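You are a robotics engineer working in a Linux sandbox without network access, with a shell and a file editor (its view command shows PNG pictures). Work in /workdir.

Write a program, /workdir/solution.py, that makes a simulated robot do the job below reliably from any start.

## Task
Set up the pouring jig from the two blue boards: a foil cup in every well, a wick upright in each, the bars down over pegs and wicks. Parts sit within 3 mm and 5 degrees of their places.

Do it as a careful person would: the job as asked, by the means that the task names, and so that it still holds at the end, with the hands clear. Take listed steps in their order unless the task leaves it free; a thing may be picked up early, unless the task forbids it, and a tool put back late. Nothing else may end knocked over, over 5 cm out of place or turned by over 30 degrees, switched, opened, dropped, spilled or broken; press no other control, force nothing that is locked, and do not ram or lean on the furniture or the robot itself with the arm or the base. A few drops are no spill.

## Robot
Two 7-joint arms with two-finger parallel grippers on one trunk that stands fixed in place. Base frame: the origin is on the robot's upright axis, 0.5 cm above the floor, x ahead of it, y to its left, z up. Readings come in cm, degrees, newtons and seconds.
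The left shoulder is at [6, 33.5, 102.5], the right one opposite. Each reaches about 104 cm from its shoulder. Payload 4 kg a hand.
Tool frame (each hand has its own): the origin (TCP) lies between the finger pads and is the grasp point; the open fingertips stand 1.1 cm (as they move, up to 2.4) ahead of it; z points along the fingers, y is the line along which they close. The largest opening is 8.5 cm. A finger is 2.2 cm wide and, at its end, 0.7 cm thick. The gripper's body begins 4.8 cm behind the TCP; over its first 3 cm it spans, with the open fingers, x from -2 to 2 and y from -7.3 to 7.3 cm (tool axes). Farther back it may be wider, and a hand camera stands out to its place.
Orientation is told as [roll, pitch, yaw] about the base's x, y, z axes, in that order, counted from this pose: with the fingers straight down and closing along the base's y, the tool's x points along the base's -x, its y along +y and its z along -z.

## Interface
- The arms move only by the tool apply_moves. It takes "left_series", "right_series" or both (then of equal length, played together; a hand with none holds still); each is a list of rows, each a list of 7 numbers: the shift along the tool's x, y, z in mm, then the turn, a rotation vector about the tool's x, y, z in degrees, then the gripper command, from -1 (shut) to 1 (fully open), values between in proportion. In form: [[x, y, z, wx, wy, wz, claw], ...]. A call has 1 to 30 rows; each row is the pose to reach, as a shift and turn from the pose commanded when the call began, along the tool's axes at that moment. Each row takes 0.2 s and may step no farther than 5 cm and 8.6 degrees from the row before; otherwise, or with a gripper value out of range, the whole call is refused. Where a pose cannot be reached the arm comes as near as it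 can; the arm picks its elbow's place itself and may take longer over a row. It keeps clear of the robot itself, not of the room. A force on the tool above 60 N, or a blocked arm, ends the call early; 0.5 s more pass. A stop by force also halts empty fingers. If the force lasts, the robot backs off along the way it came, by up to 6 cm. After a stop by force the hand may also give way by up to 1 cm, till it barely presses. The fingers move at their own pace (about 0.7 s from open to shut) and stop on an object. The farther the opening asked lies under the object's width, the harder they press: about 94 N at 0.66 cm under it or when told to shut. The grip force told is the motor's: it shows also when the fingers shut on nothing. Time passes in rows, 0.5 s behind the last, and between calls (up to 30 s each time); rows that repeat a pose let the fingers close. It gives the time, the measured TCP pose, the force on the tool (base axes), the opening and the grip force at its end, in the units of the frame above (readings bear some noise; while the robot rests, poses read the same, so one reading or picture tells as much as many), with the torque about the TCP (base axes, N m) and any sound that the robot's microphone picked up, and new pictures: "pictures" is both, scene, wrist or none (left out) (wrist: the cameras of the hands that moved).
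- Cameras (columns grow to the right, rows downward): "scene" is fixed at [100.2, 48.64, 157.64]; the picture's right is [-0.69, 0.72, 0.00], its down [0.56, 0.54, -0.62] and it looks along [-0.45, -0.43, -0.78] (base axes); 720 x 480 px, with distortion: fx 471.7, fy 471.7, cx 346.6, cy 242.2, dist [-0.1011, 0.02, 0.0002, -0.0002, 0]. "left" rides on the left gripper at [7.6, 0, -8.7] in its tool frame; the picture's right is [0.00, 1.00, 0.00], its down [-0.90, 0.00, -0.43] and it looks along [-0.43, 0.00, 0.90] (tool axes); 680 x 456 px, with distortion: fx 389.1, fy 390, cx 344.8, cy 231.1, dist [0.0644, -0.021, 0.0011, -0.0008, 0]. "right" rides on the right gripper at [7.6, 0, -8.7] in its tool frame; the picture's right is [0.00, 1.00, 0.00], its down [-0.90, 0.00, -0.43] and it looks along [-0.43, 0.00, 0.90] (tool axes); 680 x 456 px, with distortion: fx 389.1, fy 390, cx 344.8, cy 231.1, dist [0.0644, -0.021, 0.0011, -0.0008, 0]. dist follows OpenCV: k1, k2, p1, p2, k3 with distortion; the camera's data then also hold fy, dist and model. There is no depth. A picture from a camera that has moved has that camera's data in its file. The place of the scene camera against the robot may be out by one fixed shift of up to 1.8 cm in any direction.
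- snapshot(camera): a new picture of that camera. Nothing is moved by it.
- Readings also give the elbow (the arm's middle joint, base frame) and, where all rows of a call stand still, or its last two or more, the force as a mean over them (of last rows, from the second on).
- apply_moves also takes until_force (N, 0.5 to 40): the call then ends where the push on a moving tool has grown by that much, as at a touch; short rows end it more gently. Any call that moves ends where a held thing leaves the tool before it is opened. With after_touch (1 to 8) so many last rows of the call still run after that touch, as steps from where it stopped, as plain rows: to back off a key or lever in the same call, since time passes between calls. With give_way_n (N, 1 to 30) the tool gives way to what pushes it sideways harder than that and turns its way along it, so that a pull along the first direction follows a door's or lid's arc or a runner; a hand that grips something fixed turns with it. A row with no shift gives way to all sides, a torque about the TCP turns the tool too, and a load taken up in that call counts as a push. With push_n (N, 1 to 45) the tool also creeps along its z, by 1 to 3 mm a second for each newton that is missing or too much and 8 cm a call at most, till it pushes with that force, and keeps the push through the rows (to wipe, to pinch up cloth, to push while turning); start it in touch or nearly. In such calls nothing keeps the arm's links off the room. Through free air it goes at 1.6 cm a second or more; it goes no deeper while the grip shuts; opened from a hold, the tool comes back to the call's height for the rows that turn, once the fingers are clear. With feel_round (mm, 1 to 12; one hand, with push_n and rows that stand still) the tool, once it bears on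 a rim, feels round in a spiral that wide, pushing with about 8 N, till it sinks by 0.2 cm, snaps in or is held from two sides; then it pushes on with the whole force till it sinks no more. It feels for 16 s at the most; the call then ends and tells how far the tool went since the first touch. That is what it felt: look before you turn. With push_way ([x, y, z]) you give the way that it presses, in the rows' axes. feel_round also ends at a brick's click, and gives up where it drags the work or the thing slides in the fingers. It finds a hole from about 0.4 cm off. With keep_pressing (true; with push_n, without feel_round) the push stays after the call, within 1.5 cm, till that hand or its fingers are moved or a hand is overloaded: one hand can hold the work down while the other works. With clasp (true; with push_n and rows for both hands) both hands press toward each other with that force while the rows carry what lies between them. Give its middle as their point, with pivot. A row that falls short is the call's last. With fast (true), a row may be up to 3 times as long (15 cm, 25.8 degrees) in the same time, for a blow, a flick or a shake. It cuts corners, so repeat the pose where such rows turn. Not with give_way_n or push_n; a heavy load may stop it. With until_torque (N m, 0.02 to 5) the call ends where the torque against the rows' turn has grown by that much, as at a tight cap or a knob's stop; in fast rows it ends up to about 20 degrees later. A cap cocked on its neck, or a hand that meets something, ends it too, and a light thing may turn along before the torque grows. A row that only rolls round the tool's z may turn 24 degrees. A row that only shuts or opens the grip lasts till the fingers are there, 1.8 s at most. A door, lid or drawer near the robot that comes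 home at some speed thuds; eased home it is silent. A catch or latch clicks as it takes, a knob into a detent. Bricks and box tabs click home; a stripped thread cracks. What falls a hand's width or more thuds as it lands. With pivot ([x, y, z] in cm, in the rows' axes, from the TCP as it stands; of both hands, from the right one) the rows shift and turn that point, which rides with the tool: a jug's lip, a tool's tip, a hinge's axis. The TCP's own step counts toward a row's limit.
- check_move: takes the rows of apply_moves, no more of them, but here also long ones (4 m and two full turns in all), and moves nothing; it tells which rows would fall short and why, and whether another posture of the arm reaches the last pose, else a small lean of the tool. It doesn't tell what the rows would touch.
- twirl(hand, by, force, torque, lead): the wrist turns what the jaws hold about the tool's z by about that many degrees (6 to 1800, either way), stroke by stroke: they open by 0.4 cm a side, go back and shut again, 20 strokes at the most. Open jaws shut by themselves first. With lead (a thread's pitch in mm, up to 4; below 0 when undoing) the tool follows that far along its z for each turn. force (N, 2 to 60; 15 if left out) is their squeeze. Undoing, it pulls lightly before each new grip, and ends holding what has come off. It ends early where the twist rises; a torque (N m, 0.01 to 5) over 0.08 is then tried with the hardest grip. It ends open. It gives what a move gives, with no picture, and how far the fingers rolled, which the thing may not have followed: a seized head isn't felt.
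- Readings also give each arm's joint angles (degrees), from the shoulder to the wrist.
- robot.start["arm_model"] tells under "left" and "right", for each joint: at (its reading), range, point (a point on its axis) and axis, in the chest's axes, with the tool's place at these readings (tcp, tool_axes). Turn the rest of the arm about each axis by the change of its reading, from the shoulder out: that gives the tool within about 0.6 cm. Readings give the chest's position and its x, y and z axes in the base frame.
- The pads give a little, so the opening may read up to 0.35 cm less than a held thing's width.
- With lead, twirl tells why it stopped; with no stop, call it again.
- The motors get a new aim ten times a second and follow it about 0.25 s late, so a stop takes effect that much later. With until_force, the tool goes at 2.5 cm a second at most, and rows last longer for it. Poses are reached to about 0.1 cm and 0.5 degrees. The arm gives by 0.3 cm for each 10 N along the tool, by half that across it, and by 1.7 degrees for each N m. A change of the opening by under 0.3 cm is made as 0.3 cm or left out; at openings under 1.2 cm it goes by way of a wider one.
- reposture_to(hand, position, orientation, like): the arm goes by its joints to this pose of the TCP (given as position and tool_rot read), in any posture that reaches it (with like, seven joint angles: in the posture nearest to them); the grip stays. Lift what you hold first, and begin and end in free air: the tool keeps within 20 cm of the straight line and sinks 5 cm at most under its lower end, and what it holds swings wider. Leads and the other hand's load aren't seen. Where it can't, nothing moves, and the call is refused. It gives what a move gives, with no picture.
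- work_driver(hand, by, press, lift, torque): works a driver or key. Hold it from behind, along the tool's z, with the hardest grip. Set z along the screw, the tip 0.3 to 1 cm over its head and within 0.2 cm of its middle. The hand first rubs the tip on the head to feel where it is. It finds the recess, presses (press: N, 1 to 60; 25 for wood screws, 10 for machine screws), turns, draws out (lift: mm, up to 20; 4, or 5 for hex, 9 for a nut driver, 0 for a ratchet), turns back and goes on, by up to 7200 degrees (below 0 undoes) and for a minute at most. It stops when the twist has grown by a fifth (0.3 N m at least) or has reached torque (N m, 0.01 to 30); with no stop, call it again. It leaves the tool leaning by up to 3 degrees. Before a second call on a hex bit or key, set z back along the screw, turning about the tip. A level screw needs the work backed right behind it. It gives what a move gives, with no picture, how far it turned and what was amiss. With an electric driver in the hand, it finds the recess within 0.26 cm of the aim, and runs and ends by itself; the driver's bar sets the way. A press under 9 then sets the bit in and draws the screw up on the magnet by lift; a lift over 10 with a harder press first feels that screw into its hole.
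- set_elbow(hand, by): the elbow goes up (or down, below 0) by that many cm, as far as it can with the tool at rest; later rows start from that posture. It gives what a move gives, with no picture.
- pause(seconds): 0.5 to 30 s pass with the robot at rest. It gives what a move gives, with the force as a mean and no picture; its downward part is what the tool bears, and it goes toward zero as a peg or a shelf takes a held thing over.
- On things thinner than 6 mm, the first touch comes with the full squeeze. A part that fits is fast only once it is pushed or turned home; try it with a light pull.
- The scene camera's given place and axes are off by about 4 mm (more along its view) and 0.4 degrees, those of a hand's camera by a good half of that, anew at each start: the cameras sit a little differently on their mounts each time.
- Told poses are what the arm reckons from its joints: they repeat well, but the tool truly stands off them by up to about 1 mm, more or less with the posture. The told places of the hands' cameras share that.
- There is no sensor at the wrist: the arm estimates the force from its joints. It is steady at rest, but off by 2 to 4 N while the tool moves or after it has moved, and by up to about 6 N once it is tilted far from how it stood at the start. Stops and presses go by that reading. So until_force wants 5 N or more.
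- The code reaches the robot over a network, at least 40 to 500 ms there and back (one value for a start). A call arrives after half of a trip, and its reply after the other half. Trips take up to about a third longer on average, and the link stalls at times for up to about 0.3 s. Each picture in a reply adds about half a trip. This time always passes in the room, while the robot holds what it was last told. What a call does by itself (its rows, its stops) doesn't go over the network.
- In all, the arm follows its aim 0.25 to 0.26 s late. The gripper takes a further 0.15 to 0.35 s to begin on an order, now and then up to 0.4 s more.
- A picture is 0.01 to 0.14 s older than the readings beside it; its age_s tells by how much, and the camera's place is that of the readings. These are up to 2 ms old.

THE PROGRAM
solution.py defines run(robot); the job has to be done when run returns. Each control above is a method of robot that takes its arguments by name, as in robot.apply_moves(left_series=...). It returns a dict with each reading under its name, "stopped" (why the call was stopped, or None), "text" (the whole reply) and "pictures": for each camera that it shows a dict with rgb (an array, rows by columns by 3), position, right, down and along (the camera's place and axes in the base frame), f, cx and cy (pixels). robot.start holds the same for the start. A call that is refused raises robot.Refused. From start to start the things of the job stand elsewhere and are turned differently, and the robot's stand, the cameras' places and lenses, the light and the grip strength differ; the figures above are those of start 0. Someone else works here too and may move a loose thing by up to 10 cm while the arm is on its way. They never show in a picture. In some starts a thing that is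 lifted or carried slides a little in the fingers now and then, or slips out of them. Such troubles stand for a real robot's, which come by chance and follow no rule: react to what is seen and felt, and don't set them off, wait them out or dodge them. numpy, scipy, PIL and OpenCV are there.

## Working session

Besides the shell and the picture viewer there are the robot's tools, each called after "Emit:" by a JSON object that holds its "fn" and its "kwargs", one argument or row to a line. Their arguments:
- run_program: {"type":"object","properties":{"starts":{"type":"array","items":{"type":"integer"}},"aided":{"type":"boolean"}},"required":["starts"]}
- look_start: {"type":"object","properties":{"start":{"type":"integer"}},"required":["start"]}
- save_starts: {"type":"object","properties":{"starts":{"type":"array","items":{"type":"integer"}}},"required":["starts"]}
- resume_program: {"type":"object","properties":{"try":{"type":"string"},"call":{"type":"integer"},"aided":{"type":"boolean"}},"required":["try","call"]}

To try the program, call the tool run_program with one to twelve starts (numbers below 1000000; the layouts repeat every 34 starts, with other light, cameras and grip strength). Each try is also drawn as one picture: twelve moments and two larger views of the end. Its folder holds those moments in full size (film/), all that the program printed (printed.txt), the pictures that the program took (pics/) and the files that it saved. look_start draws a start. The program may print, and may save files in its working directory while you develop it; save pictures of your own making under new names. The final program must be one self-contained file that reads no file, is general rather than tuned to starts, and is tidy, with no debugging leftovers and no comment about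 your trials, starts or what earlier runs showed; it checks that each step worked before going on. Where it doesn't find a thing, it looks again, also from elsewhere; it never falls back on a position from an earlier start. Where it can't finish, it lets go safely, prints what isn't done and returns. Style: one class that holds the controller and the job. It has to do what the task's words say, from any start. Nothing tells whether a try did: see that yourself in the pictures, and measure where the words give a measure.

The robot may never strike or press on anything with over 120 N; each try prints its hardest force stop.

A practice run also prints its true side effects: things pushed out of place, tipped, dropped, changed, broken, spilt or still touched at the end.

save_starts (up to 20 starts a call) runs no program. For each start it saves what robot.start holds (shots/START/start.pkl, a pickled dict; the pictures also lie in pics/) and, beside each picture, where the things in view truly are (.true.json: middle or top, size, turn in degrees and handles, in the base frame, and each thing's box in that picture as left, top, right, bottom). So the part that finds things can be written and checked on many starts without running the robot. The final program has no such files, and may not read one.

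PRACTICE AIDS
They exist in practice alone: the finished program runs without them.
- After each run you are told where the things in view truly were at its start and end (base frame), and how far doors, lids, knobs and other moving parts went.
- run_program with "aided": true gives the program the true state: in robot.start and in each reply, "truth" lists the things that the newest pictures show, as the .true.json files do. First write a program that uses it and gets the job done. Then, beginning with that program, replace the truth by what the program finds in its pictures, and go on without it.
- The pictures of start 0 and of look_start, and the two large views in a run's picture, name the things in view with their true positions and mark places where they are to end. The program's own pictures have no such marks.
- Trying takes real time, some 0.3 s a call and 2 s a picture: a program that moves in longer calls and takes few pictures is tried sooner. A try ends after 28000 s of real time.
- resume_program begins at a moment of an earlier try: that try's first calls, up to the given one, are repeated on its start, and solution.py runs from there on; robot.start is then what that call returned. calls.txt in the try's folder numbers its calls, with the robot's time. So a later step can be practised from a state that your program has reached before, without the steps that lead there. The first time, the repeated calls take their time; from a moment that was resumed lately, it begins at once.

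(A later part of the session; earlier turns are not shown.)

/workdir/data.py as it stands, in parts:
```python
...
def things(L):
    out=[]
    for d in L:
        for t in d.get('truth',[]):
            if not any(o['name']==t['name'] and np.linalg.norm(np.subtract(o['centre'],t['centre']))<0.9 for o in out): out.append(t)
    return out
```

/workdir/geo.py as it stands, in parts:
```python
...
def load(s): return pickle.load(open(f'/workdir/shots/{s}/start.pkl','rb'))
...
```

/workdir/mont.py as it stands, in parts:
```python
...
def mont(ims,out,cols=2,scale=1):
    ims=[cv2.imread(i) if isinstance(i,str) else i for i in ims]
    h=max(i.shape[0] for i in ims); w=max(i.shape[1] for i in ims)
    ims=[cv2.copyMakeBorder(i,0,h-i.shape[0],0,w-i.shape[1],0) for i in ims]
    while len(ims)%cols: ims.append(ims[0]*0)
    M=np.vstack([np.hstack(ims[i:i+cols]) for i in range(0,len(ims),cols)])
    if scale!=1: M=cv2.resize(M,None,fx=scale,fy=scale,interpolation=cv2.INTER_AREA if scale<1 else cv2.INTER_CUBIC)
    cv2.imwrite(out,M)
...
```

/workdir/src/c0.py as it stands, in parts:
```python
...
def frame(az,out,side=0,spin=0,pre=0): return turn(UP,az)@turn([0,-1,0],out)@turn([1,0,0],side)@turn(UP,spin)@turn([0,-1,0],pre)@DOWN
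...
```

View /workdir/v/r3.png

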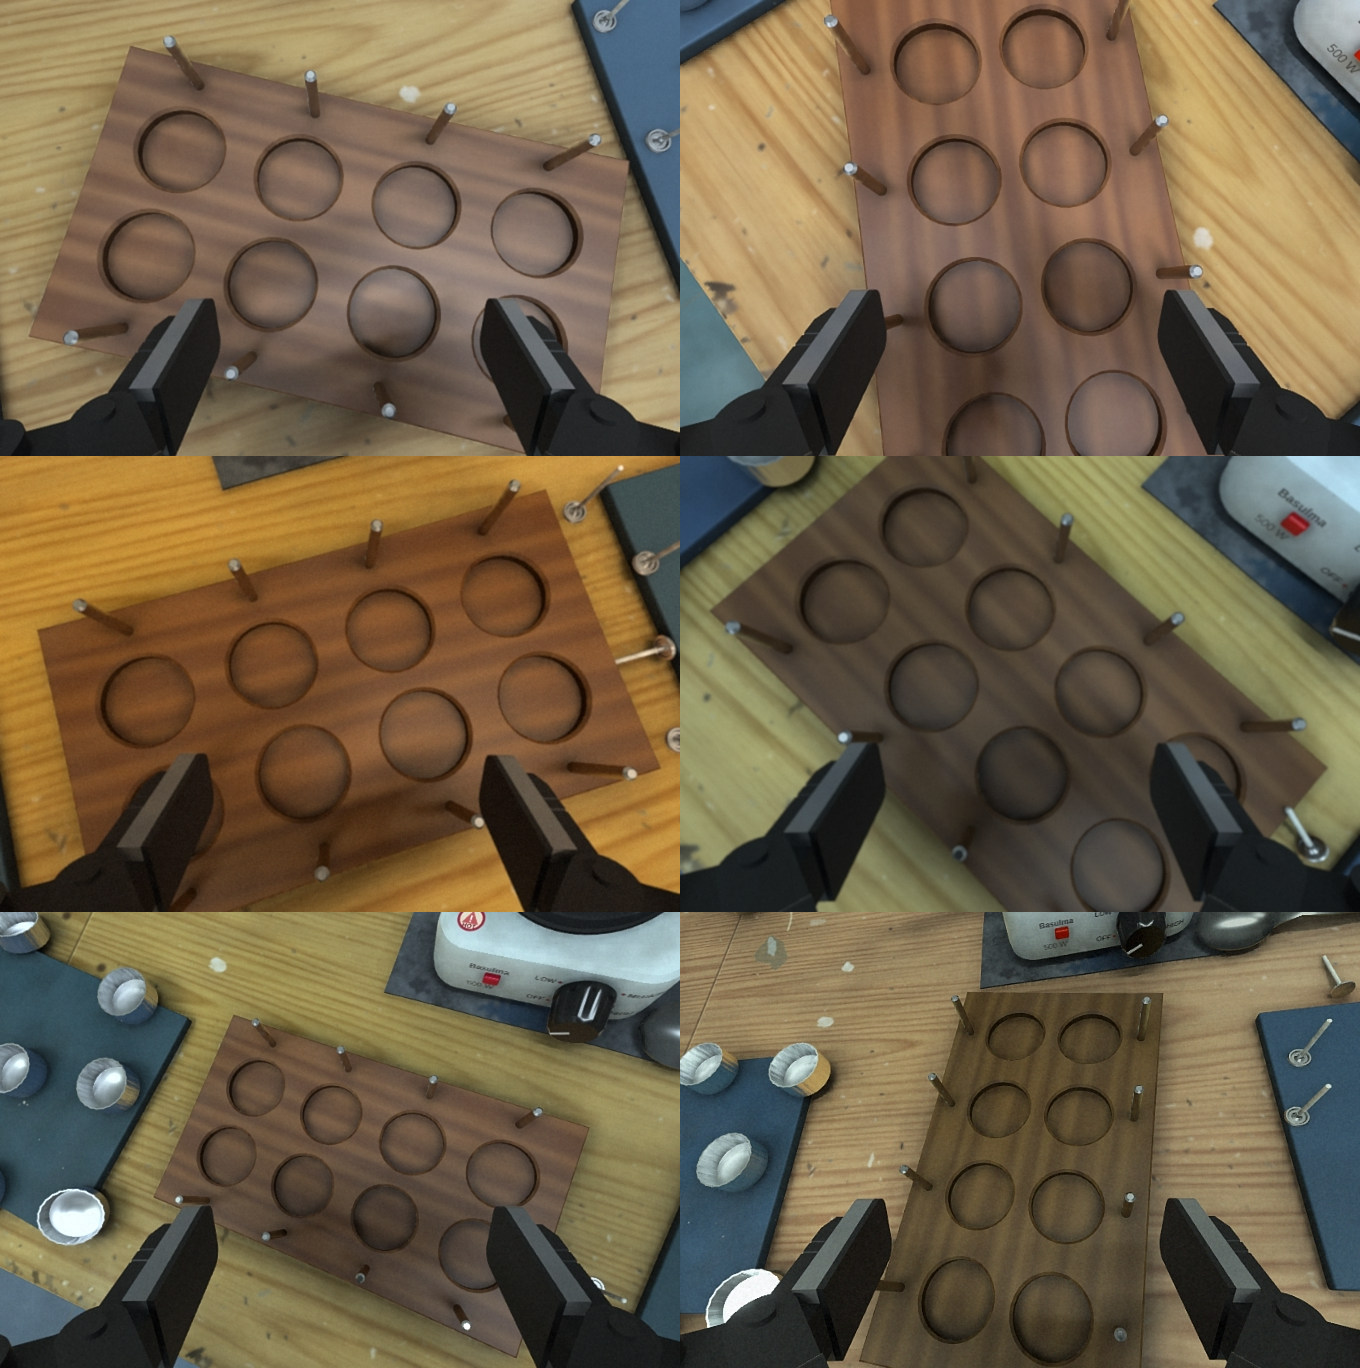

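```bash
cd /workdir; cat > src/p1.py <<'E'
"""Sets up a tea light pouring jig: a cup in every well, a wick in every cup, bars on top.

Lengths are in cm, angles in degrees, places in the robot's base frame.
"""
from itertools import product
from types import SimpleNamespace as Record

import cv2
import numpy as np
from scipy.optimize import least_squares, minimize
from scipy.spatial.transform import Rotation

# The robot.
HANDS = ("left", "right")
SHOULDER = {"left": np.array([6.0, 33.5, 102.5]), "right": np.array([6.0, -33.5, 102.5])}
WRIST_BACK = 31.0                       # from the TCP back to the wrist's centre
WRIST_NEAR, WRIST_FAR = 30.0, 71.0      # how far that centre may be from the shoulder
CAMERA_AT = np.array([7.6, 0.0, -8.7])
CAMERA_TILT = 25.5
WIDE_OPEN = 8.5
UP = np.array([0.0, 0.0, 1.0])

# The things. Heights count from the table top.
TABLE_GUESS = 76.0                      # only where the first look begins
JIG_HALF, JIG_TOP, WELL_FLOOR, WELL_RADIUS = np.array([12.5, 7.1]), 2.0, 1.5, 2.1
PEG_TOP, PEG_CAP = 5.5, 5.4
COLUMNS = (-8.7, -2.9, 2.9, 8.7)
WELLS = np.array([(a, b, WELL_FLOOR) for a in COLUMNS for b in (-2.6, 2.6)])
PEGS = np.array([(a, b, PEG_CAP) for a in COLUMNS for b in (-5.9, 5.9)])
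BOARD_TOP = 0.8
CUP_BOARD_HALF, BAR_BOARD_HALF = np.array([9.75, 9.75]), np.array([13.0, 8.5])


# ---------------------------------------------------------------- geometry

def unit(v):
    return v / np.linalg.norm(v, axis=-1, keepdims=True)


def turn(axis, degrees):
    return Rotation.from_rotvec(np.asarray(axis, float) * np.radians(degrees)).as_matrix()


def heading(v):
    return np.degrees(np.arctan2(v[1], v[0]))


def wrap(degrees, period=360.0):
    return (degrees + period / 2) % period - period / 2


def placed(pose, points):
    """Points of a thing that stands level at pose (x, y, z, yaw), in the base frame."""
    return np.asarray(points, float) @ turn(UP, pose[3]).T + pose[:3]


def tip_ahead(opening):
    """How far the finger tips stand ahead of the TCP."""
    return np.interp(opening, [1.8, 3.0, 4.5, 6.0, 8.5], [2.42, 2.35, 2.17, 1.88, 1.1])


def finger_boxes(opening):
    """One finger and its links as boxes in the tool frame: (half x, y from, y to, z from, z to)."""
    y, z = opening / 2, tip_ahead(opening)
    return [(1.1, y, y + 0.7, z - 1.2, z), (1.15, y, y + 1.35, z - 3.75, z - 1.2),
            (1.4, y, y + 3.2, z - 5.2, z - 3.75), (1.9, min(y, 2.0), min(y + 5.6, 7.3), -7.8, z - 5.2)]


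def outline(half, z, step):
    """Points round a rectangle, and the outward direction at each."""
    points, normals = [], []
    for axis, sign in product((0, 1), (-1, 1)):
        for along in np.arange(0.6 - half[1 - axis], half[1 - axis] - 0.5, step):
            point, normal = np.array([along, along, z]), np.zeros(3)
            point[axis], normal[axis] = sign * half[axis], sign
            points.append(point)
            normals.append(normal)
    return np.array(points), np.array(normals)


# ---------------------------------------------------------------- pictures

def make_view(picture, opening, mount):
    """A hand camera's picture with its corrected place and the pixels that the fingers leave free."""
    axes = np.stack([picture[k] for k in ("right", "down", "along")], 1).astype(float)
    view = Record(rgb=picture["rgb"].astype(np.float32), told=(np.array(picture["position"], float), axes),
                  focal=np.array([picture["f"], picture["fy"]]), dist=picture["dist"],
                  middle=np.array([picture["cx"], picture["cy"]]))
    view.log = np.log(cv2.GaussianBlur(view.rgb, (0, 0), 0.7) + 12)
    view.blue = view.log[..., 2] - view.log[..., 0]
    s, c = np.sin(np.radians(CAMERA_TILT)), np.cos(np.radians(CAMERA_TILT))
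    view.eye, view.axes = CAMERA_AT, np.array([[0, -c, -s], [1, 0, 0], [0, -s, c]])
    hidden = np.zeros(view.blue.shape, np.uint8)
    for (x, y0, y1, z0, z1), side in product(finger_boxes(opening), (-1, 1)):
        corners = product((-x, x), (side * y0, side * y1), (max(z0, -6.0), min(z1 + 0.6, tip_ahead(opening))))
        cv2.fillConvexPoly(hidden, cv2.convexHull(project(view, list(corners)).astype(np.int32)), 1)
    hidden = cv2.dilate(hidden, np.ones((21, 21), np.uint8))
    hidden[:3], hidden[-3:], hidden[:, :3], hidden[:, -3:] = 1, 1, 1, 1
    view.free = (1 - hidden).astype(np.float32)
    return mounted(view, mount)


def mounted(view, mount):
    """The view with its camera shifted and turned by mount, in the camera's own axes."""
    eye, axes = view.told
    view.eye = eye + axes @ mount[:3]
    view.axes = axes @ Rotation.from_rotvec(mount[3:], degrees=True).as_matrix()
    return view


def project(view, points):
    local = (np.asarray(points, float) - view.eye) @ view.axes
    x, y = np.moveaxis(local[..., :2] / np.maximum(local[..., 2:], 0.5), -1, 0)
    k1, k2, p1, p2, k3 = view.dist
    r = np.minimum(x * x + y * y, 2.0)
    gain = 1 + r * (k1 + r * (k2 + r * k3))
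    bent = [x * gain + 2 * p1 * x * y + p2 * (r + 2 * x * x), y * gain + 2 * p2 * x * y + p1 * (r + 2 * y * y)]
    return np.stack(bent, -1) * view.focal + view.middle


def scale_at(view, point):
    """Pixels per cm at that point."""
    return view.focal[0] / max((point - view.eye) @ view.axes[:, 2], 3.0)


def sample(image, pixels):
    grid = np.ascontiguousarray(pixels, np.float32).reshape(len(pixels) if pixels.ndim > 1 else 1, -1, 2)
    values = cv2.remap(image, grid, None, cv2.INTER_LINEAR, borderMode=cv2.BORDER_REPLICATE)
    return values.reshape(pixels.shape[:-1] + image.shape[2:])


def in_sight(view, points):
    return sample(view.free, project(view, points)) > 0.99


def level_grid(middle, half, step):
    """A level grid of points round middle; rows run along x."""
    xs, ys = (np.arange(-h, h + step / 2, step) for h in half)
    return np.stack(np.broadcast_arrays(xs[:, None], ys[None], 0.0), -1) + middle


def crest(profiles):
    """Where each row is highest, counted from its middle to a part of a sample, and how high."""
    rows, best = np.arange(len(profiles)), profiles[:, 1:-1].argmax(1) + 1
    a, b, c = (profiles[rows, best + k] for k in (-1, 0, 1))
    part = np.clip((a - c) / np.minimum(2 * (a - 2 * b + c), -1e-9), -1, 1)
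    return best + part - (profiles.shape[1] - 1) / 2, np.where((b >= a) & (b >= c), b, 0.0)


def cross_cuts(view, points, tangents, reach):
    """Short pixel lines across a curve: their middles, directions and samples half a pixel apart."""
    pixels = project(view, points)
    along = unit(project(view, points + 0.05 * tangents) - pixels + 1e-9)
    across = np.stack([-along[:, 1], along[:, 0]], 1)
    count = int(2 * reach * scale_at(view, points.mean(0))) + 4
    return pixels, across, pixels[:, None] + across[:, None] * np.arange(-count, count + 1)[:, None] / 2


def find_edges(view, points, tangents, reach):
    """The sharpest change of colour across a curve: pixels, directions across, and which count."""
    pixels, across, cuts = cross_cuts(view, points, tangents, reach)
    colours = cv2.GaussianBlur(sample(view.rgb, cuts), (9, 1), 1.6)
    shift, sharp = crest(np.linalg.norm(colours[:, 2:] - colours[:, :-2], axis=2))
    return pixels + across * shift[:, None] / 2, across, (sharp > 4) & (sample(view.free, cuts).min(1) > 0.99)


def find_spot(view, image, point, radius, reach):
    """The round bright spot of image nearest to a point: its pixel and its contrast."""
    scale, pixel = scale_at(view, point), project(view, point)
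    size, span = radius * scale, int(reach * scale) + 2
    pad = int(4 * size) + 2
    steps = np.arange(-span - pad, span + pad + 1.0)
    patch = sample(image, np.stack(np.meshgrid(steps, steps), -1) + pixel)
    blob = cv2.GaussianBlur(patch, (0, 0), 0.6 * size) - cv2.GaussianBlur(patch, (0, 0), 1.1 * size)
    blob = blob[pad:-pad, pad:-pad]
    row, column = np.unravel_index(blob.argmax(), blob.shape)
    shift, contrast = crest(np.array([blob[row], blob[:, column]]))
    return pixel + shift, contrast.min() * (sample(view.free, pixel + shift) > 0.99)


def robust_fit(misses, first, scale=0.6):
    return least_squares(lambda change: misses(first + change), np.zeros(len(first)), loss="cauchy",
                         f_scale=scale, max_nfev=20, xtol=1e-4, ftol=1e-4).x + first


def stamp(points, weights, step):
    """A filter kernel that sums weights at these level offsets."""
    cells = np.round(points[:, :2] / step).astype(int)
    half = np.abs(cells).max()
    kernel = np.zeros((2 * half + 1, 2 * half + 1), np.float32)
    np.add.at(kernel, tuple((cells + half).T), weights)
    return kernel


def slide(image, kernel):
    return cv2.filter2D(image.astype(np.float32), -1, kernel, borderType=cv2.BORDER_CONSTANT)


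def ring_scores(view, grid, step, radius, faint):
    """For each point of a level grid, how much of a ring round it is lined with edges (1 at most)."""
    pixels = project(view, grid)
    flat = cv2.GaussianBlur(sample(view.log, pixels), (0, 0), 0.6)
    edge = ((np.gradient(flat, axis=0) + 1j * np.gradient(flat, axis=1)) ** 2).mean(2)
    edge *= sample(view.free, pixels) / (np.abs(edge) + faint ** 2)
    angles = np.linspace(0, 2 * np.pi, 180, endpoint=False)
    ring = radius * np.stack([np.cos(angles), np.sin(angles)], 1)
    return (slide(edge.real, stamp(ring, np.cos(2 * angles) / 180, step))
            + slide(edge.imag, stamp(ring, np.sin(2 * angles) / 180, step)))


# ---------------------------------------------------------------- finding the jig and the boards

def search_jig(views, table, middle, half):
    """The pose at which eight rings lie like the wells, or None."""
    step = 0.16
    grid = level_grid([*middle[:2], table + JIG_TOP], half, step)
    rings = np.max([ring_scores(v, grid, step, WELL_RADIUS, 0.025) for v in views], 0)
    rings = np.minimum(cv2.dilate(rings, np.ones((3, 3), np.uint8)), 0.6)
    best, pose = 0.38, None
    for yaw in np.arange(-180.0, 0.0, 1.5):
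        score = slide(rings, stamp(WELLS @ turn(UP, yaw).T, 1 / 8, step))
        if score.max() > best:
            best, pose = score.max(), np.array([*grid.reshape(-1, 3)[score.argmax()][:2], table, yaw])
    return pose, best


def jig_marks(view, pose, reach):
    """The jig's peg caps and top edges in a view: their points on the jig, pixels and directions."""
    points, normals = outline(JIG_HALF, JIG_TOP, 1.2)
    world, outward = placed(pose, points), normals @ turn(UP, pose[3]).T
    pixels, across, good = find_edges(view, world, np.cross(UP, outward), reach)
    good &= ((view.eye - world) * outward).sum(1) < 0
    marks = list(zip(points[good], pixels[good], across[good]))
    for peg in PEGS:
        pixel, contrast = find_spot(view, view.blue, placed(pose, peg), 0.22, reach)
        if contrast > 0.04:
            marks += [(peg, pixel, way) for way in np.eye(2)]
    return [np.array([m[k] for m in marks]).reshape(-1, size) for k, size in enumerate((3, 2, 2))]


def mark_misses(view, pose, marks):
    points, pixels, across = marks
    return ((project(view, placed(pose, points)) - pixels) * across).sum(1)


def calibrate(views, pose):
    """The jig's pose and the camera's true place on its mount, from views all round."""
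    state = np.r_[pose, np.zeros(6)]
    for reach, scale in ((1.0, 4.0), (0.6, 1.5), (0.3, 0.6), (0.2, 0.6)):
        marks = [jig_marks(mounted(v, state[4:]), state[:4], reach) for v in views]

        def misses(x):
            return np.concatenate([mark_misses(mounted(v, x[4:]), x[:4], m) for v, m in zip(views, marks)] + [x[4:]])
        state = robust_fit(misses, state, scale)
    return state[:4], state[4:], misses(state)


def search_board(views, table, middle, half, board_half):
    """The pose of the blue rectangle of that size, or None."""
    step = 0.3
    grid = level_grid([*middle[:2], table + BOARD_TOP], half, step)
    slope, seen = np.zeros((2,) + grid.shape[:2]), 1e-6
    for view in views:
        pixels = project(view, grid)
        change = np.array(np.gradient(cv2.GaussianBlur(sample(view.blue, pixels), (0, 0), 0.8)))
        free = sample(view.free, pixels)
        slope, seen = slope + free * change / (np.hypot(*change) + 0.12), seen + free
    points, normals = outline(board_half, 0.0, step)
    best, pose = 0.3, None
    for yaw in np.arange(-180.0, 0.0, 1.5):
        spin = turn(UP, yaw).T
        score = sum(slide(slope[k] / seen, stamp(points @ spin, -(normals @ spin)[:, k] / len(points), step))
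                    for k in (0, 1))
        if score.max() > best:
            best, pose = score.max(), np.array([*grid.reshape(-1, 3)[score.argmax()][:2], table, yaw])
    return pose, best
E
cat > t1.py <<'E'
import sys,time; sys.path.insert(0,'src')
from p1 import *; from data import *
np.set_printoptions(precision=2,suppress=True,linewidth=200)
out={}
for s in S:
    L=log(s); T=things(L); j=[t for t in T if 'jig' in t['name']][0]; z0=j['foot_top_z'][0]
    V=lambda tag,h,m=np.zeros(6):[make_view(d['pictures'][d['cam']],8.5,m) for d in L if d['tag']==tag and d['cam'] in h]
    t=time.time(); pose,sc=search_jig(V('over',HANDS),76,[64,0],(28,50)); print(s,j['centre'][:2],z0,j['yaw'],pose,round(sc,2),round(time.time()-t,1))
    o={}
    for h in HANDS:
        t=time.time(); p,m,e=calibrate(V('jig',h),pose); o[h]=m; o['jig'+h]=p
        print('  ',h,p[:3]-[*j['centre'][:2],z0],round(p[3],2),m,len(e),np.percentile(abs(e),[50,80,95]),round(time.time()-t,1))
    O=V('over',['left'],o['left'])+V('over',['right'],o['right']); t=time.time()
    o['boards']=[search_board(O,p[2],[64,0],(32,66),b) for b in (CUP_BOARD_HALF,BAR_BOARD_HALF)]; print('  ',o['boards'],round(time.time()-t,1))
    out[s]=o
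pickle.dump(out,open('cal.pkl','wb'))
E
python3 t1.py
```

```text
35 [67.0, 17.7] 75.9 -84.0 [ 66.88  17.68  76.   -85.5 ] 0.6 1.2
   left [-0.12  0.04 -0.21] -82.93 [ 0.17  0.08  0.01 -0.06 -0.02 -0.79] 352 [0.37 1.07 2.54] 0.2
   right [-0.09  0.07 -0.1 ] -83.77 [ 0.22 -0.02 -0.29 -0.02 -0.08  0.05] 338 [0.24 0.53 1.77] 0.1
   [(array([  61.4,   43.5,   75.8, -174. ]), np.float32(0.44378173)), (array([ 68.9, -11.7,  75.8, -84. ]), np.float32(0.6407824))] 2.2
40 [65.1, -1.4] 75.5 -96.0 [ 65.12  -2.    76.   -97.5 ] 0.6 1.1
   left [-0.01  0.05 -0.15] -95.75 [-0.09  0.23 -0.09  0.17  0.35  0.33] 357 [0.24 0.65 2.05] 0.2
   right [ 0.03  0.08 -0.01] -95.74 [ 0.1  -0.07 -0.12 -0.15 -0.25  0.06] 349 [0.3  0.69 2.37] 0.1
   [(array([ 65.9 ,  25.2 ,  75.49, -96.  ]), np.float32(0.54190683)), (array([ 60.8 , -30.6 ,  75.49, -96.  ]), np.float32(0.5524745))] 2.1
45 [55.8, 7.0] 76.4 59.0 [  58.72   12.24   76.   -123.  ] 0.5 1.1
   left [ 3.01  5.   -0.08] -121.49 [-0.15 -0.18 -0.61  0.22 -0.27  0.18] 287 [0.5  1.76 3.15] 0.2
   right [3.06 4.94 0.04] -122.41 [-0.01  0.03  0.03  0.27  0.3   0.87] 268 [0.41 1.87 3.38] 0.1
   [(array([ 58.4 ,  33.9 ,  76.44, -93.  ]), np.float32(0.4692406)), (array([ 55.7 , -21.6 ,  76.44, -94.5 ]), np.float32(0.675879))] 2.1
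48 [61.9, 1.0] 76.5 -93.0 [ 61.76   0.72  76.   -96.  ] 0.6 1.1
   left [-0.06 -0.08 -0.05] -93.01 [-0.12 -0.2  -0.26 -0.2   0.03 -0.06] 355 [0.33 0.71 1.65] 0.1
   right [-0.05 -0.07 -0.03] -93.73 [-0.37  0.12  0.11  0.25  0.2   0.73] 344 [0.41 0.94 2.6 ] 0.1
   [(array([ 61.1 ,  27.3 ,  76.47, -93.  ]), np.float32(0.5503057)), (array([ 59.  , -28.5 ,  76.47, -94.5 ]), np.float32(0.5982009))] 2.1
53 [68.3, -14.5] 76.0 164.0 [ 67.84 -14.64  76.   -18.  ] 0.6 1.1
   left [-0.03  0.03 -0.11] -16.16 [-0.02 -0.01  0.24  0.16 -0.15 -0.04] 339 [0.28 0.54 2.43] 0.1
   right [-0.07 -0.03 -0.11] -16.06 [-0.02  0.09 -0.05  0.24  0.08 -0.03] 358 [0.24 0.55 2.14] 0.1
   [(array([ 72.2 ,  12.9 ,  75.89, -97.5 ]), np.float32(0.5302356)), (array([ 65.9 , -42.6 ,  75.89, -97.5 ]), np.float32(0.5772891))] 2.0
55 [64.1, 5.9] 75.5 89.0 [ 64.     5.36  76.   -94.5 ] 0.6 1.1
   left [ 0.02 -0.01 -0.13] -91.05 [-0.41 -0.03  0.54 -0.06 -0.34 -0.04] 345 [0.32 0.58 1.96] 0.1
   right [-0.06  0.03 -0.13] -91.99 [-0.19  0.13  0.09  0.24  0.24  0.79] 343 [0.31 0.66 2.96] 0.1
   [(array([  67.4 ,   33.6 ,   75.37, -174.  ]), np.float32(0.51459473)), (array([ 72.5 , -21.9 ,  75.37, -88.5 ]), np.float32(0.6902728))] 2.1
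60 [69.4, 7.7] 75.7 -87.0 [ 69.12   7.6   76.   -90.  ] 0.6 1.1
   left [-0.03  0.02 -0.1 ] -86.88 [-0.16  0.01  0.25  0.16  0.08  0.02] 349 [0.25 0.51 1.85] 0.1
   right [ 0.05 -0.   -0.1 ] -86.88 [ 0.2  -0.48  0.08  0.09  0.05  0.05] 344 [0.26 0.59 2.1 ] 0.2
   [(array([  65.9,   33.9,   75.6, -177. ]), np.float32(0.518977)), (array([ 70.4, -24.9,  75.6, -85.5]), np.float32(0.6727676))] 2.1
63 [59.4, -0.4] 76.2 -6.0 [65.44 -0.72 76.   -4.5 ] 0.48 1.1
   left [ 5.64 -0.49 -0.04] -4.76 [-0.02  0.07 -0.2  -0.16 -0.23 -1.61] 303 [0.66 1.62 2.88] 0.2
   right [ 5.74 -0.52 -0.03] -6.08 [-0.07 -0.15  0.11 -0.21  0.02 -0.35] 297 [0.47 1.67 3.14] 0.1
   [(array([  57.8 ,   29.7 ,   76.17, -169.5 ]), np.float32(0.48880547)), (array([ 61.1 , -30.3 ,  76.17, -88.5 ]), np.float32(0.6170236))] 2.1
67 [68.8, -2.8] 75.6 -91.0 [ 68.48  -3.12  76.   -93.  ] 0.6 1.1
   left [-0.04  0.04 -0.08] -91.79 [-0.08  0.03 -0.31  0.06  0.05  0.58] 353 [0.26 0.64 2.01] 0.1
   right [-0.04 -0.01 -0.07] -91.71 [-0.22 -0.05 -0.12  0.    0.03  0.55] 351 [0.23 0.58 1.89] 0.1
   [(array([ 67.4 ,  22.5 ,  75.53, -94.5 ]), np.float32(0.5512246)), (array([ 66.5 , -32.4 ,  75.53, -91.5 ]), np.float32(0.6508417))] 2.1
47 [70.6, 18.4] 75.4 -86.0 [ 70.56  18.16  76.   -90.  ] 0.6 1.1
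   left [ 0.04 -0.03 -0.11] -87.68 [-0.47  0.05 -0.14 -0.04  0.51  1.17] 348 [0.5  1.16 2.09] 0.1
   right [ 0.05  0.12 -0.1 ] -87.08 [ 0.1  -0.33 -0.46  0.29  0.12  0.8 ] 334 [0.42 1.25 2.89] 0.1
   [(array([ 67.1,  45.3,  75.3, -91.5]), np.float32(0.5135474)), (array([ 73.1, -13.5,  75.3, -91.5]), np.float32(0.5577623))] 2.0
```

```bash
cd /workdir; python3 - <<'E'
s=open('src/p1.py').read()
s=s.replace("rings = np.minimum(cv2.dilate(rings, np.ones((3, 3), np.uint8)), 0.6)","rings = cv2.GaussianBlur(cv2.dilate(rings, np.ones((3, 3), np.uint8)), (0, 0), 0.8)")
open('src/p1.py','w').write(s)
s=open('t1.py').read()
s=s.replace("    o={}\n","    o={}; pose,sc=search_jig(V('jig',['left'])[:1],76,pose,(24,24)); print('  ',pose,sc)\n")
open('t1.py','w').write(s)
E
python3 t1.py | grep -v array; cat > t2.py <<'E'
import sys,time; sys.path.insert(0,'src')
from p1 import *; from data import *
np.set_printoptions(precision=3,suppress=True,linewidth=200)
C=pickle.load(open('cal.pkl','rb')); A=[]
for s in S:
    L=log(s); T=things(L); j=[t for t in T if 'jig' in t['name']][0]; z0=j['foot_top_z'][0]
    for h in HANDS:
        Vs=[make_view(d['pictures'][d['cam']],8.5,C[s][h]) for d in L if d['tag']=='jig' and d['cam']==h]; pose=C[s]['jig'+h]
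        M=[jig_marks(v,pose,0.25) for v in Vs]
        def f(x):
            o=[]
            for v,(p,px,ac) in zip(Vs,M):
                p=p.copy(); peg=p[:,2]>4
                p[peg,2]+=x[10]; p[peg,0]*=1+x[11]/8.7; p[peg,1]*=1+x[12]/5.9
                p[~peg,0]*=1+x[13]/12.5; p[~peg,1]*=1+x[14]/7.1
                o.append(mark_misses(mounted(v,x[4:10]),x[:4],(p,px,ac)))
            return np.concatenate(o+[x[4:10]])
        x=robust_fit(f,np.r_[pose,C[s][h],np.zeros(5)]); e=f(x)[:-6]; peg=np.concatenate([m[0][:,2]>4 for m in M])
        A.append(np.r_[x[:3]-[*j['centre'][:2],z0],x[10:]]); print(s,h,A[-1],np.percentile(abs(e[peg]),[50,90]),np.percentile(abs(e[~peg]),[50,90]),peg.sum()/2)
print(np.mean(A,0),np.std(A,0))
E
python3 t2.py
```

```text
35 [67.0, 17.7] 75.9 -84.0 [ 66.88  17.84  76.   -84.  ] 0.81 1.2
   [ 67.04  17.84  76.   -84.  ] 0.88125116
   left [-0.12  0.04 -0.21] -82.93 [ 0.17  0.08  0.01 -0.06 -0.02 -0.79] 352 [0.36 1.06 2.55] 0.1
   right [-0.09  0.07 -0.1 ] -83.77 [ 0.22 -0.02 -0.29 -0.02 -0.08  0.05] 338 [0.23 0.53 1.77] 0.1
40 [65.1, -1.4] 75.5 -96.0 [ 65.28  -0.72  76.   -96.  ] 0.81 1.2
   [ 65.28  -1.36  76.   -94.5 ] 0.85845333
   left [-0.01  0.05 -0.15] -95.75 [-0.09  0.23 -0.09  0.17  0.35  0.33] 357 [0.24 0.66 2.05] 0.2
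   right [ 0.03  0.08 -0.01] -95.74 [ 0.1  -0.07 -0.12 -0.15 -0.25  0.06] 349 [0.3  0.69 2.37] 0.1
45 [55.8, 7.0] 76.4 59.0 [  58.72   12.56   76.   -121.5 ] 0.56 1.2
   [  55.36    6.8    76.   -121.5 ] 0.8453343
   left [-0.02  0.04 -0.1 ] -121.35 [-0.13 -0.1  -0.58  0.42 -0.3   0.05] 356 [0.37 1.4  2.81] 0.1
   right [-0.05  0.03  0.02] -122.22 [-0.07 -0.05  0.01  0.05  0.49  0.69] 333 [0.33 1.19 2.  ] 0.1
48 [61.9, 1.0] 76.5 -93.0 [ 61.92   0.88  76.   -93.  ] 0.79 1.1
   [ 61.76   0.88  76.   -93.  ] 0.8576865
   left [-0.06 -0.08 -0.05] -93.01 [-0.12 -0.2  -0.26 -0.2   0.03 -0.06] 355 [0.33 0.71 1.65] 0.1
   right [-0.05 -0.07 -0.03] -93.73 [-0.37  0.12  0.11  0.25  0.2   0.73] 344 [0.41 0.94 2.59] 0.2
53 [68.3, -14.5] 76.0 164.0 [ 68.   -14.48  76.   -16.5 ] 0.8 1.1
   [ 68.16 -14.48  76.   -16.5 ] 0.8442405
   left [-0.03  0.03 -0.11] -16.15 [-0.02 -0.01  0.24  0.16 -0.15 -0.05] 339 [0.28 0.54 2.42] 0.1
   right [-0.07 -0.03 -0.11] -16.06 [-0.02  0.09 -0.05  0.24  0.08 -0.03] 358 [0.24 0.55 2.14] 0.1
55 [64.1, 5.9] 75.5 89.0 [ 64.     5.36  76.   -90.  ] 0.79 1.2
   [ 63.84   5.36  76.   -91.5 ] 0.85732335
   left [ 0.02 -0.01 -0.13] -91.05 [-0.41 -0.03  0.54 -0.06 -0.34 -0.04] 345 [0.32 0.57 1.96] 0.1
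   right [-0.06  0.03 -0.13] -91.99 [-0.19  0.13  0.09  0.24  0.24  0.79] 343 [0.3  0.67 2.95] 0.1
60 [69.4, 7.7] 75.7 -87.0 [ 69.12   7.6   76.   -87.  ] 0.82 1.1
   [ 69.28   7.6   76.   -87.  ] 0.88202006
   left [-0.04  0.02 -0.1 ] -86.88 [-0.16  0.01  0.25  0.16  0.08  0.02] 349 [0.25 0.51 1.85] 0.1
   right [ 0.05 -0.   -0.1 ] -86.88 [ 0.2  -0.48  0.08  0.09  0.05  0.05] 344 [0.26 0.6  2.09] 0.1
63 [59.4, -0.4] 76.2 -6.0 [59.36 -0.24 76.   -7.5 ] 0.57 1.1
   [59.2  -0.56 76.   -6.  ] 0.85623795
   left [-0.17  0.02 -0.04] -5.21 [-0.04  0.1  -0.22 -0.16 -0.23 -1.1 ] 351 [0.51 1.28 2.19] 0.1
   right [-0.05  0.1  -0.02] -6.75 [-0.15 -0.06  0.1   0.01  0.24  0.33] 358 [0.42 1.4  2.21] 0.2
67 [68.8, -2.8] 75.6 -91.0 [ 68.64  -2.32  76.   -90.  ] 0.82 1.1
   [ 68.8  -2.8  76.  -90. ] 0.8624961
   left [-0.04  0.04 -0.08] -91.79 [-0.08  0.03 -0.31  0.06  0.05  0.58] 353 [0.25 0.64 2.  ] 0.1
   right [-0.04 -0.01 -0.07] -91.71 [-0.22 -0.05 -0.12  0.    0.03  0.55] 351 [0.23 0.57 1.9 ] 0.1
47 [70.6, 18.4] 75.4 -86.0 [ 70.72  18.32  76.   -87.  ] 0.84 1.1
   [ 70.72  18.16  76.   -87.  ] 0.8809502
   left [ 0.04 -0.03 -0.11] -87.68 [-0.47  0.05 -0.14 -0.04  0.51  1.17] 348 [0.5  1.16 2.09] 0.1
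   right [ 0.05  0.12 -0.1 ] -87.08 [ 0.1  -0.33 -0.46  0.29  0.12  0.8 ] 334 [0.42 1.26 2.89] 0.2
35 left [-0.122  0.048 -0.283  0.157 -0.011 -0.007  0.073  0.046] [0.387 1.15 ] [0.322 1.801] 42.0
35 right [-0.092  0.07  -0.138  0.089  0.015 -0.004  0.036  0.035] [0.259 0.594] [0.199 0.645] 39.0
40 left [-0.004  0.05  -0.189  0.091  0.009  0.001  0.033  0.028] [0.253 0.895] [0.231 1.38 ] 43.0
40 right [ 0.027  0.079 -0.06   0.088 -0.004 -0.009  0.015  0.027] [0.266 0.818] [0.263 1.141] 39.0
45 left [-0.027  0.039 -0.08  -0.003 -0.04  -0.031 -0.062 -0.04 ] [0.305 0.771] [0.465 2.103] 42.0
45 right [-0.051  0.023  0.048 -0.032 -0.106 -0.079 -0.182 -0.115] [0.286 0.922] [0.41  1.944] 42.0
48 left [-0.062 -0.073 -0.13   0.129  0.035  0.015  0.092  0.052] [0.222 0.746] [0.246 1.464] 42.0
48 right [-0.046 -0.072 -0.035  0.005 -0.056 -0.035 -0.088 -0.042] [0.285 1.171] [0.373 2.268] 39.0
53 left [-0.033  0.031 -0.155  0.121  0.035  0.019  0.095  0.067] [0.171 0.61 ] [0.227 2.168] 37.0
53 right [-0.066 -0.029 -0.151  0.104  0.07   0.04   0.118  0.071] [0.206 0.422] [0.185 2.122] 40.0
55 left [ 0.023 -0.008 -0.163  0.133 -0.022 -0.02   0.035  0.032] [0.229 0.737] [0.234 0.859] 40.0
55 right [-0.066  0.033 -0.144  0.022  0.015  0.001 -0.     0.011] [0.275 0.848] [0.288 1.506] 36.0
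60 left [-0.033  0.023 -0.128  0.077 -0.001 -0.004  0.013  0.012] [0.151 0.465] [0.206 1.692] 41.0
60 right [ 0.045 -0.001 -0.122  0.046 -0.016 -0.011 -0.012 -0.001] [0.215 0.598] [0.264 2.061] 39.0
63 left [-0.177  0.03  -0.002 -0.081  0.026  0.028 -0.065 -0.068] [0.316 1.079] [0.377 1.822] 39.0
63 right [-0.033  0.104  0.104 -0.106 -0.054 -0.043 -0.205 -0.125] [0.221 0.583] [0.484 1.74 ] 40.0
67 left [-0.034  0.042 -0.1    0.063  0.026  0.01   0.035  0.021] [0.293 0.489] [0.226 1.791] 41.0
67 right [-0.043 -0.008 -0.112  0.088  0.015  0.006  0.043  0.033] [0.18  0.482] [0.208 1.97 ] 40.0
47 left [ 0.02  -0.03  -0.105 -0.08  -0.008 -0.017 -0.058 -0.063] [0.431 1.314] [0.449 1.842] 40.0
47 right [ 0.052  0.105 -0.108  0.042  0.004 -0.009  0.003 -0.006] [0.352 0.979] [0.506 2.846] 39.0
[-0.036  0.023 -0.103  0.048 -0.003 -0.008 -0.004 -0.001] [0.055 0.048 0.082 0.074 0.038 0.026 0.083 0.055]
```

```bash
cd /workdir; cat > t2.py <<'E'
import sys,time; sys.path.insert(0,'src')
from p1 import *; from data import *
import p1
np.set_printoptions(precision=2,suppress=True,linewidth=200)
C=pickle.load(open('cal.pkl','rb')); A=[]
p1.PEGS[:,2]=5.48
for s in (60,45,63,47,35):
    L=log(s); T=things(L); j=[t for t in T if 'jig' in t['name']][0]; z0=j['foot_top_z'][0]
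    for h in HANDS:
        D=[d for d in L if d['tag']=='jig' and d['cam']==h]
        Vs=[make_view(d['pictures'][d['cam']],8.5,C[s][h]) for d in D]; pose=C[s]['jig'+h]
        M=[jig_marks(v,pose,0.25) for v in Vs]; p=D[0]['pictures'][h]
        print(s,h,p['f'],p['fy'],p['cx'],p['cy'],p['dist'])
        def g(x):
            o=[]
            for k,(v,m) in enumerate(zip(Vs,M)):
                v.focal=np.array([p['f'],p['fy']])*(1+x[0]/100); v.middle=np.array([p['cx'],p['cy']])+x[1:3]
                o.append(mark_misses(mounted(v,C[s][h]+x[3+6*k:9+6*k]),pose,m))
            return np.concatenate(o+[x[:3]*100])
        x=robust_fit(g,np.zeros(39)); print('  free',x[:3],np.percentile(abs(g(x)),[50,80]))
        for k,d in enumerate(D):
            v=Vs[k]; P,R=d['pose']
            print('    ',v.axes@x[3+6*k:6+6*k],v.axes@x[6+6*k:9+6*k],d['pictures'][h]['age_s'],R.T@(v.told[0]-P))
E
python3 t2.py
```

```text
60 left 389.1 390.0 344.8 231.1 [ 0.06 -0.02  0.   -0.    0.  ]
  free [ 0. -0. -0.] [0.16 0.4 ]
     [ 0.08 -0.04 -0.03] [0.09 0.18 0.02] 0.046 [ 7.64  0.07 -8.7 ]
     [0.04 0.03 0.02] [-0.05  0.09  0.01] 0.041 [ 7.59  0.07 -8.68]
     [ 0.26 -0.03  0.01] [ 0.03  0.5  -0.01] 0.018 [ 7.61  0.04 -8.67]
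     [ 0.05 -0.04  0.01] [ 0.05  0.08 -0.08] 0.02 [ 7.5   0.04 -8.66]
     [ 0.02 -0.02  0.04] [0.04 0.04 0.  ] 0.028 [ 7.6   0.07 -8.73]
     [0.04 0.03 0.02] [-0.04  0.12 -0.03] 0.038 [ 7.62  0.12 -8.73]
60 right 389.1 390.0 344.8 231.1 [ 0.06 -0.02  0.   -0.    0.  ]
  free [ 0.  0. -0.] [0.19 0.45]
     [ 0.07  0.07 -0.03] [-0.12  0.16  0.03] 0.022 [ 7.4   0.   -8.82]
     [-0.01  0.04  0.04] [-0.05 -0.07  0.1 ] 0.02 [ 7.43  0.07 -8.77]
     [-0.13  0.1   0.19] [-0.26 -0.46  0.05] 0.038 [ 7.41 -0.01 -8.78]
     [ 0.03 -0.    0.05] [ 0.    0.08 -0.  ] 0.026 [ 7.43 -0.04 -8.78]
     [0.05 0.08 0.05] [-0.13  0.18 -0.06] 0.027 [ 7.45  0.03 -8.8 ]
     [0.05 0.02 0.03] [-0.11  0.17 -0.06] 0.045 [ 7.48  0.02 -8.79]
45 left 389.1 390.0 344.8 231.1 [ 0.06 -0.02  0.   -0.    0.  ]
  free [ 0. -0. -0.] [0.25 0.79]
     [-0.1   0.43  0.09] [-0.8  -0.13  0.21] 0.046 [ 7.62  0.05 -8.67]
     [-0.06  0.11  0.  ] [-0.15 -0.17 -0.04] 0.028 [ 7.63  0.07 -8.7 ]
     [-0.02  0.2   0.22] [-0.58 -0.18  0.09] 0.046 [ 7.57  0.07 -8.7 ]
     [-0.04  0.02 -0.01] [-0.09 -0.09 -0.04] 0.028 [ 7.61  0.03 -8.71]
     [ 0.01 -0.02  0.02] [ 0.09 -0.   -0.01] 0.033 [ 7.64  0.12 -8.67]
     [-0.01  0.03  0.03] [-0.13  0.   -0.  ] 0.046 [ 7.58  0.08 -8.71]
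45 right 389.1 390.0 344.8 231.1 [ 0.06 -0.02  0.   -0.    0.  ]
  free [ 0. -0.  0.] [0.26 0.74]
     [0.06 0.22 0.08] [-0.44  0.15  0.06] 0.029 [ 7.43  0.04 -8.77]
     [-0.08  0.05  0.08] [-0.13 -0.21 -0.  ] 0.038 [ 7.4  0.  -8.8]
     [-0.12 -0.04  0.15] [ 0.1  -0.4  -0.01] 0.035 [ 7.4   0.   -8.79]
     [ 0.12 -0.08  0.09] [0.16 0.24 0.02] 0.024 [ 7.4   0.04 -8.79]
     [-0.04  0.05 -0.01] [-0.09 -0.07 -0.04] 0.029 [ 7.44  0.02 -8.83]
     [ 0.   -0.06 -0.02] [0.07 0.08 0.05] 0.042 [ 7.4   0.05 -8.83]
63 left 389.1 390.0 344.8 231.1 [ 0.06 -0.02  0.   -0.    0.  ]
  free [-0.  0.  0.] [0.22 0.85]
     [ 0.18  0.15 -0.05] [-0.32  0.32  0.03] 0.039 [ 7.67  0.07 -8.69]
     [0.11 0.08 0.23] [-0.32  0.42  0.05] 0.051 [ 7.65  0.05 -8.71]
     [ 0.    0.35 -0.01] [-0.68  0.01  0.25] 0.033 [ 7.61  0.08 -8.73]
     [-0.16  0.23 -0.09] [-0.55 -0.33  0.07] 0.034 [ 7.54  0.08 -8.75]
     [ 0.05 -0.12  0.11] [ 0.33  0.09 -0.13] 0.05 [ 7.64  0.11 -8.66]
     [-0.01  0.03 -0.07] [-0.27 -0.1  -0.08] 0.055 [ 7.63  0.03 -8.71]
63 right 389.1 390.0 344.8 231.1 [ 0.06 -0.02  0.   -0.    0.  ]
  free [-0. -0.  0.] [0.26 0.87]
     [0.21 0.22 0.06] [-0.46  0.47  0.19] 0.029 [ 7.43  0.04 -8.81]
     [-0.05 -0.02  0.12] [-0.04 -0.07  0.07] 0.025 [ 7.39  0.06 -8.77]
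     [-0.01 -0.14  0.12] [ 0.4  -0.02 -0.08] 0.053 [ 7.43  0.01 -8.81]
     [ 0.08 -0.06  0.26] [0.35 0.37 0.07] 0.031 [ 7.4   0.02 -8.78]
     [ 0.01 -0.02 -0.  ] [ 0.04 -0.02  0.03] 0.035 [ 7.42  0.   -8.79]
     [ 0.06  0.   -0.02] [-0.01  0.11 -0.01] 0.042 [ 7.36  0.02 -8.8 ]
47 left 389.1 390.0 344.8 231.1 [ 0.06 -0.02  0.   -0.    0.  ]
  free [-0. -0. -0.] [0.22 0.78]
     [-0.01  0.    0.12] [-0.09 -0.09  0.11] 0.032 [ 7.61  0.08 -8.68]
     [-0.09  0.14  0.09] [-0.4  -0.24  0.04] 0.017 [ 7.61  0.06 -8.72]
     [ 0.05 -0.14  0.08] [ 0.19  0.09 -0.13] 0.047 [ 7.62  0.06 -8.71]
     [ 0.06 -0.19  0.18] [ 0.46  0.13 -0.06] 0.015 [ 7.6   0.01 -8.69]
     [0.17 0.11 0.04] [-0.17  0.34 -0.  ] 0.042 [ 7.62  0.08 -8.7 ]
     [ 0.17 -0.04  0.02] [0.14 0.47 0.02] 0.024 [ 7.66  0.08 -8.74]
47 right 389.1 390.0 344.8 231.1 [ 0.06 -0.02  0.   -0.    0.  ]
  free [ 0. -0. -0.] [0.23 0.87]
     [-0.2   0.13  0.14] [-0.31 -0.37 -0.06] 0.039 [ 7.42 -0.03 -8.75]
     [-0.07  0.08  0.09] [-0.19 -0.2   0.04] 0.038 [ 7.41  0.02 -8.77]
     [ 0.11 -0.03 -0.02] [ 0.05  0.27 -0.05] 0.021 [ 7.43  0.   -8.76]
     [-0.05  0.14  0.04] [-0.16 -0.02 -0.06] 0.028 [ 7.46  0.03 -8.74]
     [0.01 0.04 0.04] [-0.11 -0.06 -0.06] 0.046 [ 7.43 -0.01 -8.78]
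     [0.09 0.   0.03] [-0.02  0.25 -0.07] 0.027 [ 7.41  0.02 -8.8 ]
35 left 389.1 390.0 344.8 231.1 [ 0.06 -0.02  0.   -0.    0.  ]
  free [ 0. -0. -0.] [0.17 0.46]
     [ 0.05  0.03 -0.  ] [-0.04  0.09 -0.  ] 0.054 [ 7.64  0.05 -8.7 ]
     [ 0.03 -0.12  0.05] [ 0.15  0.1  -0.05] 0.029 [ 7.57  0.09 -8.67]
     [-0.47 -0.04  0.02] [ 0.08 -0.92 -0.28] 0.049 [ 7.61  0.01 -8.66]
     [-0.08  0.17 -0.03] [-0.17 -0.11 -0.02] 0.054 [ 7.59  0.05 -8.67]
     [ 0.02 -0.01  0.04] [0.06 0.04 0.09] 0.049 [ 7.63  0.04 -8.69]
     [-0.03  0.07  0.02] [-0.26 -0.14  0.08] 0.044 [ 7.63  0.04 -8.68]
35 right 389.1 390.0 344.8 231.1 [ 0.06 -0.02  0.   -0.    0.  ]
  free [ 0.  0. -0.] [0.18 0.43]
     [ 0.1  -0.04 -0.02] [0.08 0.17 0.  ] 0.034 [ 7.4   0.01 -8.77]
     [0.04 0.06 0.02] [-0.12  0.03  0.06] 0.028 [ 7.44  0.03 -8.81]
     [ 0.06 -0.02 -0.02] [ 0.03  0.18 -0.01] 0.052 [ 7.56 -0.27 -8.75]
     [ 0.03 -0.07  0.05] [0.1  0.09 0.04] 0.027 [ 7.43  0.05 -8.81]
     [0.04 0.   0.03] [-0.01  0.13  0.04] 0.043 [ 7.47  0.07 -8.8 ]
     [0.02 0.03 0.02] [-0.06  0.08  0.02] 0.043 [ 7.42  0.   -8.82]
```

```bash
cd /workdir; cat > t2.py <<'E'
import sys,time; sys.path.insert(0,'src')
from p1 import *; from data import *; from mont import mont
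import p1
np.set_printoptions(precision=2,suppress=True,linewidth=200)
C=pickle.load(open('cal.pkl','rb')); ims=[]
p1.PEGS[:,2]=5.48
for s,h,ks in ((63,'right',(0,1,3)),(47,'right',(0,)),(35,'left',(2,)),(45,'left',(0,))):
    L=log(s); D=[d for d in L if d['tag']=='jig' and d['cam']==h]; pose=C[s]['jig'+h]
    for k in ks:
        v=make_view(D[k]['pictures'][h],8.5,C[s][h]); m=jig_marks(v,pose,0.3)
        x=robust_fit(lambda x:mark_misses(mounted(v,x),pose,m),C[s][h]); e=mark_misses(mounted(v,x),pose,m)
        I=v.rgb[...,::-1].astype(np.uint8).copy(); I[v.free<1]//=2
        for px,ac,ee in zip(m[1],m[2],e):
            cv2.circle(I,tuple(px.round().astype(int).tolist()),1,(0,255,0),-1); cv2.line(I,tuple(px.round().astype(int).tolist()),tuple((px-ac*ee*12).round().astype(int).tolist()),(255,0,255),1)
        ims.append(I)
mont(ims,'v/r3.png',2)
E
python3 t2.py
```

```text
(no output)
```

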